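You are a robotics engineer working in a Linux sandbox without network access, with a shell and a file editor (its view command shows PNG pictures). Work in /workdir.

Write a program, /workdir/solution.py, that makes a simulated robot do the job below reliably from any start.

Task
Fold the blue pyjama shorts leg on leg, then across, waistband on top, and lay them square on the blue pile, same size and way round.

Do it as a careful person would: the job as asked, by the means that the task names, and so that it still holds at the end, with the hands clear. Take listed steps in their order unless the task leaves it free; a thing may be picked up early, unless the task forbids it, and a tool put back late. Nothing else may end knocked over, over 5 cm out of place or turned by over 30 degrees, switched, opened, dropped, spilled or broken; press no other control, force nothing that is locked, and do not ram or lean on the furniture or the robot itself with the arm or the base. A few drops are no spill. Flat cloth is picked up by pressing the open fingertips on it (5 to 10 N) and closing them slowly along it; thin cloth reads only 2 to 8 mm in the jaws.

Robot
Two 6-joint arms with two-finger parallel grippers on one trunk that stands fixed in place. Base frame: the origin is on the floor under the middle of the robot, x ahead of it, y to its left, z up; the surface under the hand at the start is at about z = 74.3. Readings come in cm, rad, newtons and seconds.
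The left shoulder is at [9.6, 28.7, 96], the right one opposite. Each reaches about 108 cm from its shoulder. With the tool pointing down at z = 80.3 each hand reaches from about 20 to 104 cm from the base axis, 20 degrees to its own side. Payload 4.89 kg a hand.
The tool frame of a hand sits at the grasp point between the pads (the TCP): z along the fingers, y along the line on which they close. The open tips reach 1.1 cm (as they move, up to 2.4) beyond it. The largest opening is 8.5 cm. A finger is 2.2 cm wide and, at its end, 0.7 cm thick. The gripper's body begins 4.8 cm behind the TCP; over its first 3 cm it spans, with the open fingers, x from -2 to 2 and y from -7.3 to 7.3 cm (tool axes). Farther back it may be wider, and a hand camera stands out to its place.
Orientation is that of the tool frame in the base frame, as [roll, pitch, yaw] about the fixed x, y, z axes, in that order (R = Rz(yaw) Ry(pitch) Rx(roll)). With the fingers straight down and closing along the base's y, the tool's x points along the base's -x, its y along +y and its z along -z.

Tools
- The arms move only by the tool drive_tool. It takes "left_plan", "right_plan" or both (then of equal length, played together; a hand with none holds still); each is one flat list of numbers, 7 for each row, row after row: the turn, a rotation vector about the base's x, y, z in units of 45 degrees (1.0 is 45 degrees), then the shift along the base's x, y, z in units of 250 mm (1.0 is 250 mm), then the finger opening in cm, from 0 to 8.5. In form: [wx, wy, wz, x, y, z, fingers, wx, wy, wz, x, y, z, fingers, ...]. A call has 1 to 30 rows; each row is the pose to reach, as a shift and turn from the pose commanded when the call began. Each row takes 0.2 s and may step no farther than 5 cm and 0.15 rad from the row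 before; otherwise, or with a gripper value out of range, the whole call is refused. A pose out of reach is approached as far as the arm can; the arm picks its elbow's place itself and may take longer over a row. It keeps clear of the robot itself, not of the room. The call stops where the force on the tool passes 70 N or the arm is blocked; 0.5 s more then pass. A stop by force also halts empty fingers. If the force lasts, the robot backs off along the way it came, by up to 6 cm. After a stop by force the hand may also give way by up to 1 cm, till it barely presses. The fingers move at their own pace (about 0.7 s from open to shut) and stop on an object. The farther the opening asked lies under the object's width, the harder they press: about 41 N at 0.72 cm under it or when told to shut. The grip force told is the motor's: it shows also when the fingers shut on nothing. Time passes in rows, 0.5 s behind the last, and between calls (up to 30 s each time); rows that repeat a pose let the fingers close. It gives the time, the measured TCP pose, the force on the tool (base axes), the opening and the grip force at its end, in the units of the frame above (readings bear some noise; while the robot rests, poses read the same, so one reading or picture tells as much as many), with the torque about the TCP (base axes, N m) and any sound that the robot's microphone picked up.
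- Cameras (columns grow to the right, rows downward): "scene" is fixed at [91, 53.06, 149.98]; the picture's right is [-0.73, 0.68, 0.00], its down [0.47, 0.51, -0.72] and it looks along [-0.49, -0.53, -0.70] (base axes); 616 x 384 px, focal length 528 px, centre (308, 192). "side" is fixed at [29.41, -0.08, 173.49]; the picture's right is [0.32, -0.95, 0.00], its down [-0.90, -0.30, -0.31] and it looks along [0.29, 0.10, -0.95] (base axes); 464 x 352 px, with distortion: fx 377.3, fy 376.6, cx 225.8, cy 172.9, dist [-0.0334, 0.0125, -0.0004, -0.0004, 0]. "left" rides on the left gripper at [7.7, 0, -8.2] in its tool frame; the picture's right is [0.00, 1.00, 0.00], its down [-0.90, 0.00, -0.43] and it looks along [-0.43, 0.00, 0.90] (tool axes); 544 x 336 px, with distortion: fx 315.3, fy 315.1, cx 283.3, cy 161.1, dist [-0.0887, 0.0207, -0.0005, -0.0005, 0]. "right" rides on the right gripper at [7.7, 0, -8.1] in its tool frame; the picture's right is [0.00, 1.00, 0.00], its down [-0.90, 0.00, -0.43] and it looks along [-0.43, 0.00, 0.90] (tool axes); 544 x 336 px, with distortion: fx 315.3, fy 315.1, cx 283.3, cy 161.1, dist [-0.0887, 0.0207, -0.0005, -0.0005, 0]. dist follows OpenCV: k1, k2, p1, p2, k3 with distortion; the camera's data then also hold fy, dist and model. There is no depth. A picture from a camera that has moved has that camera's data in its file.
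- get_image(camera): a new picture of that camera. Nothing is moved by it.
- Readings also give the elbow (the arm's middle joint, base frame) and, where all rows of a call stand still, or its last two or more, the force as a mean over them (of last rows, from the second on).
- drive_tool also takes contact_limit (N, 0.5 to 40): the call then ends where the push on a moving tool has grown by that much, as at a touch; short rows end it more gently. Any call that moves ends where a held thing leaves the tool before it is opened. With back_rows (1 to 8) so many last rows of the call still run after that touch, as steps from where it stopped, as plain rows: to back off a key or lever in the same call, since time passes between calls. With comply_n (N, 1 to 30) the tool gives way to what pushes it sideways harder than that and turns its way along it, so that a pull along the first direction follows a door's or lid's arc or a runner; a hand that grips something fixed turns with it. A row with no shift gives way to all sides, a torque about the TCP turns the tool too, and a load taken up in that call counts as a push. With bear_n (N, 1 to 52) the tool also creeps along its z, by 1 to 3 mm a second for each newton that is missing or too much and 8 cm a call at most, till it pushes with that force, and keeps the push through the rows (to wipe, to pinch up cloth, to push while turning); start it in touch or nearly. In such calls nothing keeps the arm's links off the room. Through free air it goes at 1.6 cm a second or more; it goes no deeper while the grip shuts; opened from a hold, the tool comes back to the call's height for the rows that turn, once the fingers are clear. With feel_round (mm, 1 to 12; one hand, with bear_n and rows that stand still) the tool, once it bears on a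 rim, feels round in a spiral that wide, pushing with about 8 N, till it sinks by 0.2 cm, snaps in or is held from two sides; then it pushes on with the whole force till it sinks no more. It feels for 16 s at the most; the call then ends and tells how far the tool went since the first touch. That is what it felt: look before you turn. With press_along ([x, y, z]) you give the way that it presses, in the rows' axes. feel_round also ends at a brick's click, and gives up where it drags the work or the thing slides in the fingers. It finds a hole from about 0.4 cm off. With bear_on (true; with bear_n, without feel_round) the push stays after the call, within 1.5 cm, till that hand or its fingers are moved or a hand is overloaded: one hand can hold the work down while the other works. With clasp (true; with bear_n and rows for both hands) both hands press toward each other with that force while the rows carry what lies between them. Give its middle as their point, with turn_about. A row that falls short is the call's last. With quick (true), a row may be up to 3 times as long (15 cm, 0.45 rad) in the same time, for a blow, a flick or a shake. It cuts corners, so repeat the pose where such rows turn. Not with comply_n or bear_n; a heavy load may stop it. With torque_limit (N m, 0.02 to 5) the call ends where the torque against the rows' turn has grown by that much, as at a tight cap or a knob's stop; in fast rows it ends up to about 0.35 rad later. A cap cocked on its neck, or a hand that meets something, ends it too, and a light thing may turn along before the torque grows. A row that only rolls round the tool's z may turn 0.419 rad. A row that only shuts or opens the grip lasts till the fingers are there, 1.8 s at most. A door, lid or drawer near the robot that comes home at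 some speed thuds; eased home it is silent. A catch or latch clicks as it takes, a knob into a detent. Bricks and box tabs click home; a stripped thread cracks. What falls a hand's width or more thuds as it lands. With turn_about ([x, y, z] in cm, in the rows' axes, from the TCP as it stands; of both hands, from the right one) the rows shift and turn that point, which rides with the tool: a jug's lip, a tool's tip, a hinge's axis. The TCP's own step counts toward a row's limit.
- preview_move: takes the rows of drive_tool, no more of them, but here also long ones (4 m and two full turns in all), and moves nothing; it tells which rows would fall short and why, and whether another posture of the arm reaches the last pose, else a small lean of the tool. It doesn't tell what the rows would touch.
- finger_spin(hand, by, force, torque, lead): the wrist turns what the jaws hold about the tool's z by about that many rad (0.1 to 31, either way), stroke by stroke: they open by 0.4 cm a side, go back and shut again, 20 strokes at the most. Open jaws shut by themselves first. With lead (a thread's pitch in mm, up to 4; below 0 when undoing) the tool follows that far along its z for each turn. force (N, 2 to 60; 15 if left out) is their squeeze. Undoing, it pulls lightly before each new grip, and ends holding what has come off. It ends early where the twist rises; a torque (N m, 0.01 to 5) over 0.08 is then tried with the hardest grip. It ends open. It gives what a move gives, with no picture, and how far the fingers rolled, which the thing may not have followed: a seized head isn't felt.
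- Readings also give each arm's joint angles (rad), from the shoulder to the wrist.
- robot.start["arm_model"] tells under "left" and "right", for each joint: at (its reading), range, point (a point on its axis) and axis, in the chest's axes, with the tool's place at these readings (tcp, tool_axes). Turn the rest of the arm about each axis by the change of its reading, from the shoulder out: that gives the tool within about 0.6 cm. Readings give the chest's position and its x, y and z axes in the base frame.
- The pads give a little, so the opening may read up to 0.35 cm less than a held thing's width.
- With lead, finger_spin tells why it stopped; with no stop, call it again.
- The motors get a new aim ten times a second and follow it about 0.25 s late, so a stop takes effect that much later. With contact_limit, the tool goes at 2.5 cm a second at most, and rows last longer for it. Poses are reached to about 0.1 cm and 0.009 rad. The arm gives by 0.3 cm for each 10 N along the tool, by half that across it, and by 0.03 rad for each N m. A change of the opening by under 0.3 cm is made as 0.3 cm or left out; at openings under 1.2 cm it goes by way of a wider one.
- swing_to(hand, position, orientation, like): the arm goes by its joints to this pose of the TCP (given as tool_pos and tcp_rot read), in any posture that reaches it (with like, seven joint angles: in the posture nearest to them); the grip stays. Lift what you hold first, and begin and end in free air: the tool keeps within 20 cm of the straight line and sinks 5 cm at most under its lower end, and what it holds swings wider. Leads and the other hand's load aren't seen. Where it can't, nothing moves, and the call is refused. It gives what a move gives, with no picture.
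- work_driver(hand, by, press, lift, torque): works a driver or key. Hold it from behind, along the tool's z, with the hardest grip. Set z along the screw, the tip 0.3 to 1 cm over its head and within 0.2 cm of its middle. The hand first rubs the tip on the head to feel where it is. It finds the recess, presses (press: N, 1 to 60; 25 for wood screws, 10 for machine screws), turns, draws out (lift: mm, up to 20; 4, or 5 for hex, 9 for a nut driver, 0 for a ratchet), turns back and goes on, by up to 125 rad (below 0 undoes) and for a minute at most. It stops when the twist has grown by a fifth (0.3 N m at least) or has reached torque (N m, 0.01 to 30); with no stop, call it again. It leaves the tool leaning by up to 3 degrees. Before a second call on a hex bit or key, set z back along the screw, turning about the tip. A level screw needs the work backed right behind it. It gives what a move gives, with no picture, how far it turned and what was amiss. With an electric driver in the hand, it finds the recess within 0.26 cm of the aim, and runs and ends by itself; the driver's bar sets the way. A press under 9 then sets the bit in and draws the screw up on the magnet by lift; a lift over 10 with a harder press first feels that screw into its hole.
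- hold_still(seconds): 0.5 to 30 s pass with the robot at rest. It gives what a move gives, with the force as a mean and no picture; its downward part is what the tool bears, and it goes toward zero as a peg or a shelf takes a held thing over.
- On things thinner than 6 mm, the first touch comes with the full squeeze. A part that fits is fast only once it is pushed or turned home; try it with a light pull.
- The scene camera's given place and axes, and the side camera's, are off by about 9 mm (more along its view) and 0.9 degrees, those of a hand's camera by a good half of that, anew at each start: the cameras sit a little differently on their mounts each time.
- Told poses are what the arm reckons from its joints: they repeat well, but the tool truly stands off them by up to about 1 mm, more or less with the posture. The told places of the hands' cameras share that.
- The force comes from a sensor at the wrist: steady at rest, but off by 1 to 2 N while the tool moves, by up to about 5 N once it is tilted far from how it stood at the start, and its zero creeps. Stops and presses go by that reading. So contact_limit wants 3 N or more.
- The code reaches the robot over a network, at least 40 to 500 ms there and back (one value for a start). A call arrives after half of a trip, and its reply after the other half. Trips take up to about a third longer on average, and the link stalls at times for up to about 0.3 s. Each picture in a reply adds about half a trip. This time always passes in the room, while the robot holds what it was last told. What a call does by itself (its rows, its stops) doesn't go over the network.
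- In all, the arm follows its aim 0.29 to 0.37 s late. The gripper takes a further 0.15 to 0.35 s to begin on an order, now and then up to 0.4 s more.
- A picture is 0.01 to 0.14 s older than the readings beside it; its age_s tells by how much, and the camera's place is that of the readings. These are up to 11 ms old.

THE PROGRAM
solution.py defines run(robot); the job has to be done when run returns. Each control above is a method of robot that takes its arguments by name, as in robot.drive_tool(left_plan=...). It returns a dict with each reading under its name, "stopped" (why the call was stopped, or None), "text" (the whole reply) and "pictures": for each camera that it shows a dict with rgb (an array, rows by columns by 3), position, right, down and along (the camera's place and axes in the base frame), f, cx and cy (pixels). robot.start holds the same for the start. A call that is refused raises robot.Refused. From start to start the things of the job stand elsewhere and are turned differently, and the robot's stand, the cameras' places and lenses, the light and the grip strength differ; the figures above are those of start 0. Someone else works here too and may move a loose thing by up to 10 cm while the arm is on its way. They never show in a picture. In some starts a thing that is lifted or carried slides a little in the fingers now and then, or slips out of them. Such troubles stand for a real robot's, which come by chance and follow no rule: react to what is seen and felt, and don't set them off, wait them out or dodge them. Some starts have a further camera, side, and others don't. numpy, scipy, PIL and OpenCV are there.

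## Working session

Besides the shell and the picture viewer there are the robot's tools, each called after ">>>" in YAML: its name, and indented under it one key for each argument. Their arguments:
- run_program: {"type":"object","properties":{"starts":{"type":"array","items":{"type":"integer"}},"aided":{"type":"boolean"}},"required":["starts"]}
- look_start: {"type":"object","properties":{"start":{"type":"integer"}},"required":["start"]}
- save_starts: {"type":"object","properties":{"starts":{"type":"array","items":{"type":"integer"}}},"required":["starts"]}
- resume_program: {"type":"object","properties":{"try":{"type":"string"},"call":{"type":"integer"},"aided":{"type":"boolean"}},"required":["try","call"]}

Start 0 reads:
t: 0.0
left_tool_pos: [65.05, 44.23, 107.28]
left_tcp_rot: [3.141, 0.002, 3.142]
left_contact_force: [0.0, 0.0, 0.0]
left_wrist_torque: [0.0, 0.0, 0.0]
left_opening: 8.51
left_gripper_force: 0.1
left_joint angles: [-0.267, 0.208, 0.0, 1.518, 1.728, 1.571, -0.267]
left_elbow: [14.72, 43.61, 137.61]
right_tool_pos: [56.96, -17.45, 107.46]
right_tcp_rot: [3.141, 0.0, -3.142]
right_contact_force: [0.0, 0.0, 0.0]
right_wrist_torque: [0.0, 0.0, 0.0]
right_opening: 8.51
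right_gripper_force: 0.1
right_joint angles: [0.211, 0.148, 0.0, 1.587, 1.735, 1.571, 0.209]
right_elbow: [12.0, -39.99, 138.0]
chest position: [-0.0, 0.01, 96.0]
chest axes: [[1.0, -0.0004, 0.0], [0.0004, 1.0, 0.0], [0.0, 0.0, 1.0]]
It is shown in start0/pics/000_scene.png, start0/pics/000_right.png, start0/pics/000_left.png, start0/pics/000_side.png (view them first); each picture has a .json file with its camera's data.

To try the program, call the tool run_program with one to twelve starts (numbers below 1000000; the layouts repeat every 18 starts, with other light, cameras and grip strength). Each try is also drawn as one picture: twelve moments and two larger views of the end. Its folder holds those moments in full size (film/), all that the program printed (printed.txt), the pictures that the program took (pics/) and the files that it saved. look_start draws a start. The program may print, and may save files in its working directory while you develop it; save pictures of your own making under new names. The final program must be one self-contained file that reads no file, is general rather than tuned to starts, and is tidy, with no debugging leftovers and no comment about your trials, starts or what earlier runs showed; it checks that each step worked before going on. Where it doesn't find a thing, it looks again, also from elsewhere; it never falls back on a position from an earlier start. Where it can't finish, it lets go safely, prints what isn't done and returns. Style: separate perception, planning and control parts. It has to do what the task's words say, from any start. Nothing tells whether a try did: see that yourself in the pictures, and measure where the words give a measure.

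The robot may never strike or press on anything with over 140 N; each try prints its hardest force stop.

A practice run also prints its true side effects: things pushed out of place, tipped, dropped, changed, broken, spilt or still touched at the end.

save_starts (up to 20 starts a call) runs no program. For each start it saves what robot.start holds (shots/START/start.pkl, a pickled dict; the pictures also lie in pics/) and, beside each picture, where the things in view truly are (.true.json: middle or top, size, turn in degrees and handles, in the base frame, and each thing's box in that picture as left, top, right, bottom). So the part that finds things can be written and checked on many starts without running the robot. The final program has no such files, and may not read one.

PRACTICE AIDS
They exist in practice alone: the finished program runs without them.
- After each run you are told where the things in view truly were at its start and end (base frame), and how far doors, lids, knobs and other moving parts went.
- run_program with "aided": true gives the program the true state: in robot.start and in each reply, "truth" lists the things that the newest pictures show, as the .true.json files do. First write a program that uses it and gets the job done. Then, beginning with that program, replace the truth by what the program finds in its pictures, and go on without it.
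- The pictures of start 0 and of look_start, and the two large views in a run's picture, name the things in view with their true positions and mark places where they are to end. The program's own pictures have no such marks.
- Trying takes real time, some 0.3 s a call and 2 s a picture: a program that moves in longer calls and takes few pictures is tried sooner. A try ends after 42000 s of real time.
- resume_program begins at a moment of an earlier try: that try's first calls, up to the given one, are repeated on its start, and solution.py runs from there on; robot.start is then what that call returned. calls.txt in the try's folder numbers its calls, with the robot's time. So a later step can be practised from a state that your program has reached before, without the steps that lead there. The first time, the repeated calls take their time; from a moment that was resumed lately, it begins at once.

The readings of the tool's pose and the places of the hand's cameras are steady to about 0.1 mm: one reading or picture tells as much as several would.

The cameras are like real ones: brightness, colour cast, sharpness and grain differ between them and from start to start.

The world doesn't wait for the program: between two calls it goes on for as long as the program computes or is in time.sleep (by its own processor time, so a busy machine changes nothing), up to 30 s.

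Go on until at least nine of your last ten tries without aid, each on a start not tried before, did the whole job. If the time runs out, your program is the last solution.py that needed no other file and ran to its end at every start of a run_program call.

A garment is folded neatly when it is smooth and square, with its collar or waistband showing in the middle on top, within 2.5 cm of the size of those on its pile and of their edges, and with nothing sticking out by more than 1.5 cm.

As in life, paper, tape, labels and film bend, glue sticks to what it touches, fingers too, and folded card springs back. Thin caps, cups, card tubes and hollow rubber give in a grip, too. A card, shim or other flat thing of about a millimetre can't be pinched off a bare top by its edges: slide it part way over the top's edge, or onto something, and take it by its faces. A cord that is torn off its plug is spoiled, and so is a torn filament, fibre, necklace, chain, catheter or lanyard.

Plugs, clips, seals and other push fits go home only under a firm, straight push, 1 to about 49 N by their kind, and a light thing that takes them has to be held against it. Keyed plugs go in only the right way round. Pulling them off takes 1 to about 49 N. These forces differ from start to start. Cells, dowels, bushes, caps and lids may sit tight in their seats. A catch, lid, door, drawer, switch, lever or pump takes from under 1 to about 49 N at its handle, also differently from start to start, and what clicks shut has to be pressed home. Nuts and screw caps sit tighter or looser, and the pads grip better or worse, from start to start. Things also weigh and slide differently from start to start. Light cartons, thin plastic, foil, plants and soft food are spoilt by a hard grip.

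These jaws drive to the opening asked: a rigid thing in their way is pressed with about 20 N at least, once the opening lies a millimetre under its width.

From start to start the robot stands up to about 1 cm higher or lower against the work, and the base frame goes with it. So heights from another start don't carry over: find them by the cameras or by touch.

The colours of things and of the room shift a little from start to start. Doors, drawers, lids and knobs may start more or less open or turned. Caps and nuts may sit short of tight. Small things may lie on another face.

```bash
cd /workdir && ls -laR . | head -50 && cat start0/pics/*.json && nproc && free -g
```

```text
.:
total 16
drwxr-xr-x  4 agent agent 4096 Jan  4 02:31 .
drwxr-xr-x 22 root  root  4096 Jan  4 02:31 ..
drwxr-xr-x  2 agent agent 4096 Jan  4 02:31 pics
drwxr-xr-x  3 agent agent 4096 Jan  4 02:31 start0

./pics:
total 8
drwxr-xr-x 2 agent agent 4096 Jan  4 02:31 .
drwxr-xr-x 4 agent agent 4096 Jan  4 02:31 ..

./start0:
total 12
drwxr-xr-x 3 agent agent 4096 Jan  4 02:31 .
drwxr-xr-x 4 agent agent 4096 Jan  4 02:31 ..
drwxr-xr-x 2 agent agent 4096 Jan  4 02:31 pics

./start0/pics:
total 976
drwxr-xr-x 2 agent agent   4096 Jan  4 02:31 .
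drwxr-xr-x 3 agent agent   4096 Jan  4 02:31 ..
-rw-r--r-- 1 agent agent    273 Jan  1  1970 000_left.json
-rw-r--r-- 1 agent agent 235584 Jan  1  1970 000_left.png
-rw-r--r-- 1 agent agent    274 Jan  1  1970 000_right.json
-rw-r--r-- 1 agent agent 207444 Jan  1  1970 000_right.png
-rw-r--r-- 1 agent agent    194 Jan  1  1970 000_scene.json
-rw-r--r-- 1 agent agent 294357 Jan  1  1970 000_scene.png
-rw-r--r-- 1 agent agent    276 Jan  1  1970 000_side.json
-rw-r--r-- 1 agent agent 231085 Jan  1  1970 000_side.png
{"position": [57.46, 44.19, 115.3], "right": [0.0019, 1.0, 0.0004], "down": [0.9015, -0.0018, 0.4327], "along": [0.4327, -0.0005, -0.9015], "f": 315.3, "cx": 283.3, "cy": 161.1, "fy": 315.1, "dist": [-0.0887, 0.0207, -0.0005, -0.0005, 0], "model": "radial", "age_s": 0.104}{"position": [49.22, -17.53, 115.74], "right": [0.0015, 1.0, 0.0006], "down": [0.9016, -0.0016, 0.4324], "along": [0.4324, -0.0001, -0.9016], "f": 315.3, "cx": 283.3, "cy": 161.1, "fy": 315.1, "dist": [-0.0887, 0.0207, -0.0005, -0.0005, 0], "model": "radial", "age_s": 0.11}{"position": [91.0, 53.06, 149.98], "right": [-0.7341, 0.6791, 0.0], "down": [0.4722, 0.5104, -0.7187], "along": [-0.488, -0.5276, -0.6954], "f": 527.5, "cx": 308.0, "cy": 192.0, "age_s": 0.104}{"position": [29.41, -0.08, 173.49], "right": [0.3204, -0.9473, 0.0], "down": [-0.9011, -0.3048, -0.3083], "along": [0.2921, 0.0988, -0.9513], "f": 377.3, "cx": 225.8, "cy": 172.9, "fy": 376.6, "dist": [-0.0334, 0.0125, -0.0004, -0.0004, 0], "model": "radial", "age_s": 0.105}2
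               total        used        free      shared  buff/cache   available
Mem:               3           0           3           0           0           3
Swap:              0           0           0
```

View /workdir/start0/pics/000_scene.png

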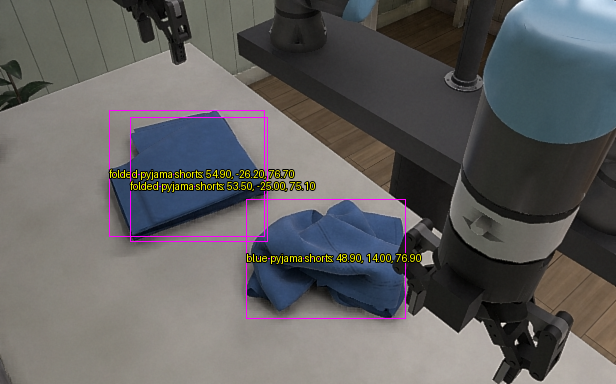

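View /workdir/start0/pics/000_right.png

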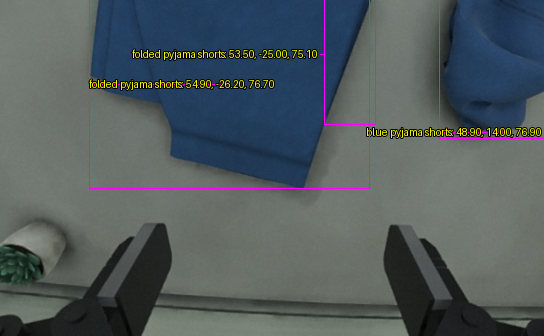

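View /workdir/start0/pics/000_left.png

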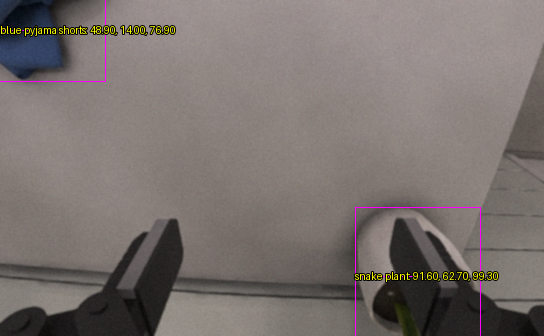

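View /workdir/start0/pics/000_side.png

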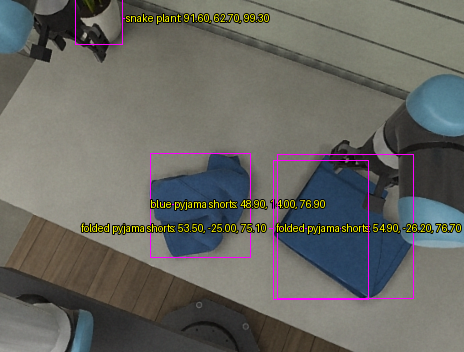

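>>> save_starts:
  starts: [0,1,2,3,4,5,6,7,8,9,10,11,12,13,14,15,16,17,18,19]

```text
shots/0: start.pkl, pics/000_scene.true.json, pics/000_right.true.json, pics/000_left.true.json, pics/000_side.true.json
shots/1: start.pkl, pics/000_scene.true.json, pics/000_right.true.json, pics/000_left.true.json, pics/000_side.true.json
shots/2: start.pkl, pics/000_scene.true.json, pics/000_right.true.json, pics/000_left.true.json, pics/000_side.true.json
shots/3: start.pkl, pics/000_scene.true.json, pics/000_right.true.json, pics/000_left.true.json, pics/000_side.true.json
shots/4: start.pkl, pics/000_scene.true.json, pics/000_right.true.json, pics/000_left.true.json, pics/000_side.true.json
shots/5: start.pkl, pics/000_scene.true.json, pics/000_right.true.json, pics/000_left.true.json, pics/000_side.true.json
shots/6: start.pkl, pics/000_scene.true.json, pics/000_right.true.json, pics/000_left.true.json, pics/000_side.true.json
shots/7: start.pkl, pics/000_scene.true.json, pics/000_right.true.json, pics/000_left.true.json, pics/000_side.true.json
shots/8: start.pkl, pics/000_scene.true.json, pics/000_right.true.json, pics/000_left.true.json, pics/000_side.true.json
shots/9: start.pkl, pics/000_scene.true.json, pics/000_right.true.json, pics/000_left.true.json, pics/000_side.true.json
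shots/10: start.pkl, pics/000_scene.true.json, pics/000_right.true.json, pics/000_left.true.json, pics/000_side.true.json
shots/11: start.pkl, pics/000_scene.true.json, pics/000_right.true.json, pics/000_left.true.json, pics/000_side.true.json
shots/12: start.pkl, pics/000_scene.true.json, pics/000_right.true.json, pics/000_left.true.json, pics/000_side.true.json
shots/13: start.pkl, pics/000_scene.true.json, pics/000_right.true.json, pics/000_left.true.json, pics/000_side.true.json
shots/14: start.pkl, pics/000_scene.true.json, pics/000_right.true.json, pics/000_left.true.json, pics/000_side.true.json
shots/15: start.pkl, pics/000_scene.true.json, pics/000_right.true.json, pics/000_left.true.json, pics/000_side.true.json
shots/16: start.pkl, pics/000_scene.true.json, pics/000_right.true.json, pics/000_left.true.json, pics/000_side.true.json
shots/17: start.pkl, pics/000_scene.true.json, pics/000_right.true.json, pics/000_left.true.json, pics/000_side.true.json
shots/18: start.pkl, pics/000_scene.true.json, pics/000_right.true.json, pics/000_left.true.json, pics/000_side.true.json
shots/19: start.pkl, pics/000_scene.true.json, pics/000_right.true.json, pics/000_left.true.json, pics/000_side.true.json
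```

```bash
cd /workdir && ls shots/0 shots/0/pics && cat shots/0/pics/000_scene.true.json && echo && cat shots/0/pics/000_side.true.json && python3 -c "
import pickle
s=pickle.load(open('shots/0/start.pkl','rb'))
for k,v in s.items():
    if k=='pictures':
        for c,p in v.items(): print(c,{a:(b if a!='rgb' else b.shape) for a,b in p.items()})
    else: print(k,v)
"; python3 -V; pip list 2>/dev/null; which gcc g++ cc clang
```

```text
shots/0:
pics
start.pkl

shots/0/pics:
000_left.json
000_left.png
000_left.true.json
000_right.json
000_right.png
000_right.true.json
000_scene.json
000_scene.png
000_scene.true.json
000_side.json
000_side.png
000_side.true.json
{"time_s": 0.0, "things": [{"name": "blue pyjama shorts", "centre": [48.9, 14.0, 76.9], "corners": [[49.8, 2.4, 77.5], [64.5, 8.7, 74.8], [50.1, 28.5, 75.3], [32.7, 15.7, 75.4]], "top_z": 82.3, "own_corners": [[50.7, 21.9, 74.4], [53.6, 4.5, 74.4], [48.3, 15.0, 76.4], [51.1, 16.3, 77.1]], "lies_open": 0.21, "neck": [52.1, 21.6, 76.7], "box": [246, 199, 405, 318]}, {"name": "folded pyjama shorts", "centre": [54.9, -26.2, 76.7], "size": [31.7, 27.8, 1.6], "yaw": -105.0, "tilt": 0, "foot_top_z": [75.9, 77.5], "box": [109, 110, 264, 236]}, {"name": "folded pyjama shorts", "centre": [53.5, -25.0, 75.1], "size": [31.7, 27.8, 1.6], "yaw": -107.0, "tilt": 0, "foot_top_z": [74.0, 76.1], "box": [130, 117, 267, 241]}, {"name": "snake plant", "centre": [91.6, 62.7, 99.3], "size": [16.8, 16.8, 50.0], "yaw": -82.0, "tilt": 0, "foot_top_z": [74.3, 124.3]}]}
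{"time_s": 0.0, "things": [{"name": "blue pyjama shorts", "centre": [48.9, 14.0, 76.9], "corners": [[49.8, 2.4, 77.5], [64.5, 8.7, 74.8], [50.1, 28.5, 75.3], [32.7, 15.7, 75.4]], "top_z": 82.3, "own_corners": [[50.7, 21.9, 74.4], [53.6, 4.5, 74.4], [48.3, 15.0, 76.4], [51.1, 16.3, 77.1]], "lies_open": 0.21, "neck": [52.1, 21.6, 76.7], "box": [150, 153, 250, 257]}, {"name": "folded pyjama shorts", "centre": [54.9, -26.2, 76.7], "size": [31.7, 27.8, 1.6], "yaw": -105.0, "tilt": 0, "foot_top_z": [75.9, 77.5], "box": [277, 154, 413, 298]}, {"name": "folded pyjama shorts", "centre": [53.5, -25.0, 75.1], "size": [31.7, 27.8, 1.6], "yaw": -107.0, "tilt": 0, "foot_top_z": [74.0, 76.1], "box": [273, 160, 368, 299]}, {"name": "snake plant", "centre": [91.6, 62.7, 99.3], "size": [16.8, 16.8, 50.0], "yaw": -82.0, "tilt": 0, "foot_top_z": [74.3, 124.3], "box": [75, -12, 122, 44]}]}stopped None
text t: 0.0
left_tool_pos: [65.05, 44.23, 107.28]
left_tcp_rot: [3.141, 0.002, 3.142]
left_contact_force: [0.0, 0.0, 0.0]
left_wrist_torque: [0.0, 0.0, 0.0]
left_opening: 8.51
left_gripper_force: 0.1
left_joint angles: [-0.267, 0.208, 0.0, 1.518, 1.728, 1.571, -0.267]
left_elbow: [14.72, 43.61, 137.61]
right_tool_pos: [56.96, -17.45, 107.46]
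right_tcp_rot: [3.141, 0.0, -3.142]
right_contact_force: [0.0, 0.0, 0.0]
right_wrist_torque: [0.0, 0.0, 0.0]
right_opening: 8.51
right_gripper_force: 0.1
right_joint angles: [0.211, 0.148, 0.0, 1.587, 1.735, 1.571, 0.209]
right_elbow: [12.0, -39.99, 138.0]
chest position: [-0.0, 0.01, 96.0]
chest axes: [[1.0, -0.0004, 0.0], [0.0004, 1.0, 0.0], [0.0, 0.0, 1.0]]
t 0.0
left_tool_pos [65.05, 44.23, 107.28]
left_tcp_rot [3.141, 0.002, 3.142]
left_contact_force [0.0, 0.0, 0.0]
left_wrist_torque [0.0, 0.0, 0.0]
left_opening 8.51
left_gripper_force 0.1
left_joint angles [-0.267, 0.208, 0.0, 1.518, 1.728, 1.571, -0.267]
left_elbow [14.72, 43.61, 137.61]
right_tool_pos [56.96, -17.45, 107.46]
right_tcp_rot [3.141, 0.0, -3.142]
right_contact_force [0.0, 0.0, 0.0]
right_wrist_torque [0.0, 0.0, 0.0]
right_opening 8.51
right_gripper_force 0.1
right_joint angles [0.211, 0.148, 0.0, 1.587, 1.735, 1.571, 0.209]
right_elbow [12.0, -39.99, 138.0]
chest position [-0.0, 0.01, 96.0]
chest axes [[1.0, -0.0004, 0.0], [0.0004, 1.0, 0.0], [0.0, 0.0, 1.0]]
scene {'position': array([ 91.  ,  53.06, 149.98]), 'right': array([-0.7341,  0.6791,  0.    ]), 'down': array([ 0.4722,  0.5104, -0.7187]), 'along': array([-0.488 , -0.5276, -0.6954]), 'f': 527.5, 'cx': 308.0, 'cy': 192.0, 'age_s': 0.104, 'rgb': (384, 616, 3)}
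right {'position': array([ 49.22, -17.53, 115.74]), 'right': array([1.5e-03, 1.0e+00, 6.0e-04]), 'down': array([ 0.9016, -0.0016,  0.4324]), 'along': array([ 4.324e-01, -1.000e-04, -9.016e-01]), 'f': 315.3, 'cx': 283.3, 'cy': 161.1, 'fy': 315.1, 'dist': array([-0.0887,  0.0207, -0.0005, -0.0005,  0.    ]), 'model': 'radial', 'age_s': 0.11, 'rgb': (336, 544, 3)}
left {'position': array([ 57.46,  44.19, 115.3 ]), 'right': array([1.9e-03, 1.0e+00, 4.0e-04]), 'down': array([ 0.9015, -0.0018,  0.4327]), 'along': array([ 4.327e-01, -5.000e-04, -9.015e-01]), 'f': 315.3, 'cx': 283.3, 'cy': 161.1, 'fy': 315.1, 'dist': array([-0.0887,  0.0207, -0.0005, -0.0005,  0.    ]), 'model': 'radial', 'age_s': 0.104, 'rgb': (336, 544, 3)}
side {'position': array([ 2.9410e+01, -8.0000e-02,  1.7349e+02]), 'right': array([ 0.3204, -0.9473,  0.    ]), 'down': array([-0.9011, -0.3048, -0.3083]), 'along': array([ 0.2921,  0.0988, -0.9513]), 'f': 377.3, 'cx': 225.8, 'cy': 172.9, 'fy': 376.6, 'dist': array([-0.0334,  0.0125, -0.0004, -0.0004,  0.    ]), 'model': 'radial', 'age_s': 0.105, 'rgb': (352, 464, 3)}
arm_model {'left': {'at': [-0.26738, 0.20787, 0.0, 1.51879, 1.72753, 1.5701, -0.26738], 'range': [[-2.96706, 2.96706], [-1.65806, 1.95477], [0.0, 0.0], [0.03491, 2.86234], [-1.15192, 4.76475], [-2.96706, 2.96706], [-3.05433, 3.05433]], 'point': [[6.0, 42.0, 0.0], [9.65, 28.69, 0.0], [9.65, 28.69, 0.0], [14.65, 43.64, 41.59], [51.99, 53.87, 35.5], [55.35, 41.62, 35.5], [65.0, 44.26, 25.51]], 'axis': [[0.0, 0.0, -1.0], [-0.2642, 0.9645, 0.0], [0.0, 0.0, 0.0], [-0.2642, 0.9645, 0.0], [0.2642, -0.9645, 0.0], [0.9645, 0.2642, 0.0009], [-0.001, 0.0004, 1.0]], 'slides': [False, False, False, False, False, False, False], 'tcp': [65.02, 44.26, 11.3], 'tool_axes': [[-1.0, 0.0, -0.001], [0.0, 1.0, -0.0004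], [0.001, -0.0004, -1.0]]}, 'right': {'at': [0.21049, 0.14853, 0.0, 1.58581, 1.73503, 1.57115, 0.21031], 'range': [[-2.96706, 2.96706], [-1.65806, 1.95477], [0.0, 0.0], [0.03491, 2.86234], [-1.15192, 4.76475], [-2.96706, 2.96706], [-3.05433, 3.05433]], 'point': [[6.0, -42.0, 0.0], [3.12, -28.5, 0.0], [3.12, -28.5, 0.0], [12.0, -40.0, 42.03], [49.83, -31.92, 35.65], [47.17, -19.5, 35.65], [56.96, -17.41, 25.66]], 'axis': [[0.0, 0.0, 1.0], [-0.2089, 0.9779, 0.0], [0.0, 0.0, 0.0], [-0.2089, 0.9779, 0.0], [0.2089, -0.9779, 0.0], [-0.9779, -0.2089, -0.0007], [0.0008, -0.0002, -1.0]], 'slides': [False, False, False, False, False, False, False], 'tcp': [56.97, -17.42, 11.45], 'tool_axes': [[-1.0, -0.0002, -0.0008], [-0.0002, 1.0, -0.0002], [0.0008, -0.0002, -1.0]]}}
Python 3.13.15which: no gcc in (/usr/local/sbin:/usr/local/bin:/usr/sbin:/usr/bin:/sbin:/bin)
which: no g++ in (/usr/local/sbin:/usr/local/bin:/usr/sbin:/usr/bin:/sbin:/bin)
which: no cc in (/usr/local/sbin:/usr/local/bin:/usr/sbin:/usr/bin:/sbin:/bin)
which: no clang in (/usr/local/sbin:/usr/local/bin:/usr/sbin:/usr/bin:/sbin:/bin)
```

```bash
cd /workdir && mkdir -p dev && cat > dev/sheet.py <<'E'
import pickle,numpy as np,cv2,json
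for cam in ['scene','side']:
    ims=[]
    for i in range(18):
        s=pickle.load(open(f'shots/{i}/start.pkl','rb'))
        if cam in s['pictures']:
            im=s['pictures'][cam]['rgb'][:,:,::-1].copy()
        else: im=np.zeros((384,616,3),np.uint8)
        print(cam,i,im.shape, s['pictures'].get(cam,{}).get('position'))
        im=cv2.resize(im,(616,int(616*im.shape[0]/im.shape[1])))
        im=cv2.resize(im,(616,420))
        cv2.putText(im,str(i),(10,30),0,1,(0,255,255),2)
        ims.append(im)
    for k in range(2):
        cv2.imwrite(f'dev/{cam}{k}.jpg',np.vstack([np.hstack(ims[k*9+r*3:k*9+r*3+3]) for r in range(3)]))
E
python3 dev/sheet.py
```

```text
scene 0 (384, 616, 3) [ 91.    53.06 149.98]
scene 1 (384, 616, 3) [ 88.28 -15.61 148.78]
scene 2 (384, 616, 3) [ 84.01 -10.44 152.4 ]
scene 3 (384, 616, 3) [ 93.79  41.51 139.43]
scene 4 (384, 616, 3) [ 30.97  43.31 151.08]
scene 5 (384, 616, 3) [ 87.12 -41.68 137.51]
scene 6 (384, 616, 3) [ 89.23 -59.04 144.23]
scene 7 (384, 616, 3) [ 41.8   73.28 138.49]
scene 8 (384, 616, 3) [104.08 -19.17 143.69]
scene 9 (384, 616, 3) [ 88.58  22.8  147.57]
scene 10 (384, 616, 3) [ 23.77  85.64 169.58]
scene 11 (384, 616, 3) [ 82.17  45.81 144.19]
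scene 12 (384, 616, 3) [ 97.87  21.38 148.32]
scene 13 (384, 616, 3) [ 76.43 -42.97 135.5 ]
scene 14 (384, 616, 3) [ 89.79 -27.89 148.06]
scene 15 (384, 616, 3) [ 22.35 -44.42 153.91]
scene 16 (384, 616, 3) [100.23  51.8  138.85]
scene 17 (384, 616, 3) [110.55  -6.23 149.46]
side 0 (352, 464, 3) [ 2.9410e+01 -8.0000e-02  1.7349e+02]
side 1 (352, 464, 3) [ 25.62  -3.08 164.  ]
side 2 (352, 464, 3) [ 23.59 -19.71 165.23]
side 3 (352, 464, 3) [ 44.1  -14.24 202.78]
side 4 (352, 464, 3) [ 90.39  11.33 199.24]
side 5 (352, 464, 3) [ 52.37  10.26 164.45]
side 6 (352, 464, 3) [ 35.24   4.62 166.88]
side 7 (352, 464, 3) [ 22.79  10.82 171.25]
side 8 (352, 464, 3) [ 37.63  -1.99 167.51]
side 9 (352, 464, 3) [ 23.63 -16.23 158.97]
side 10 (352, 464, 3) [ 11.5  -11.54 169.83]
side 11 (352, 464, 3) [ 51.69 -14.73 163.26]
side 12 (352, 464, 3) [ 34.02  -6.19 157.19]
side 13 (352, 464, 3) [ 24.5    2.94 165.48]
side 14 (352, 464, 3) [ 26.31   6.05 165.42]
side 15 (352, 464, 3) [ 24.37  12.52 205.57]
side 16 (352, 464, 3) [ 39.34  19.55 163.54]
side 17 (352, 464, 3) [ 33.63  -1.25 162.66]
```

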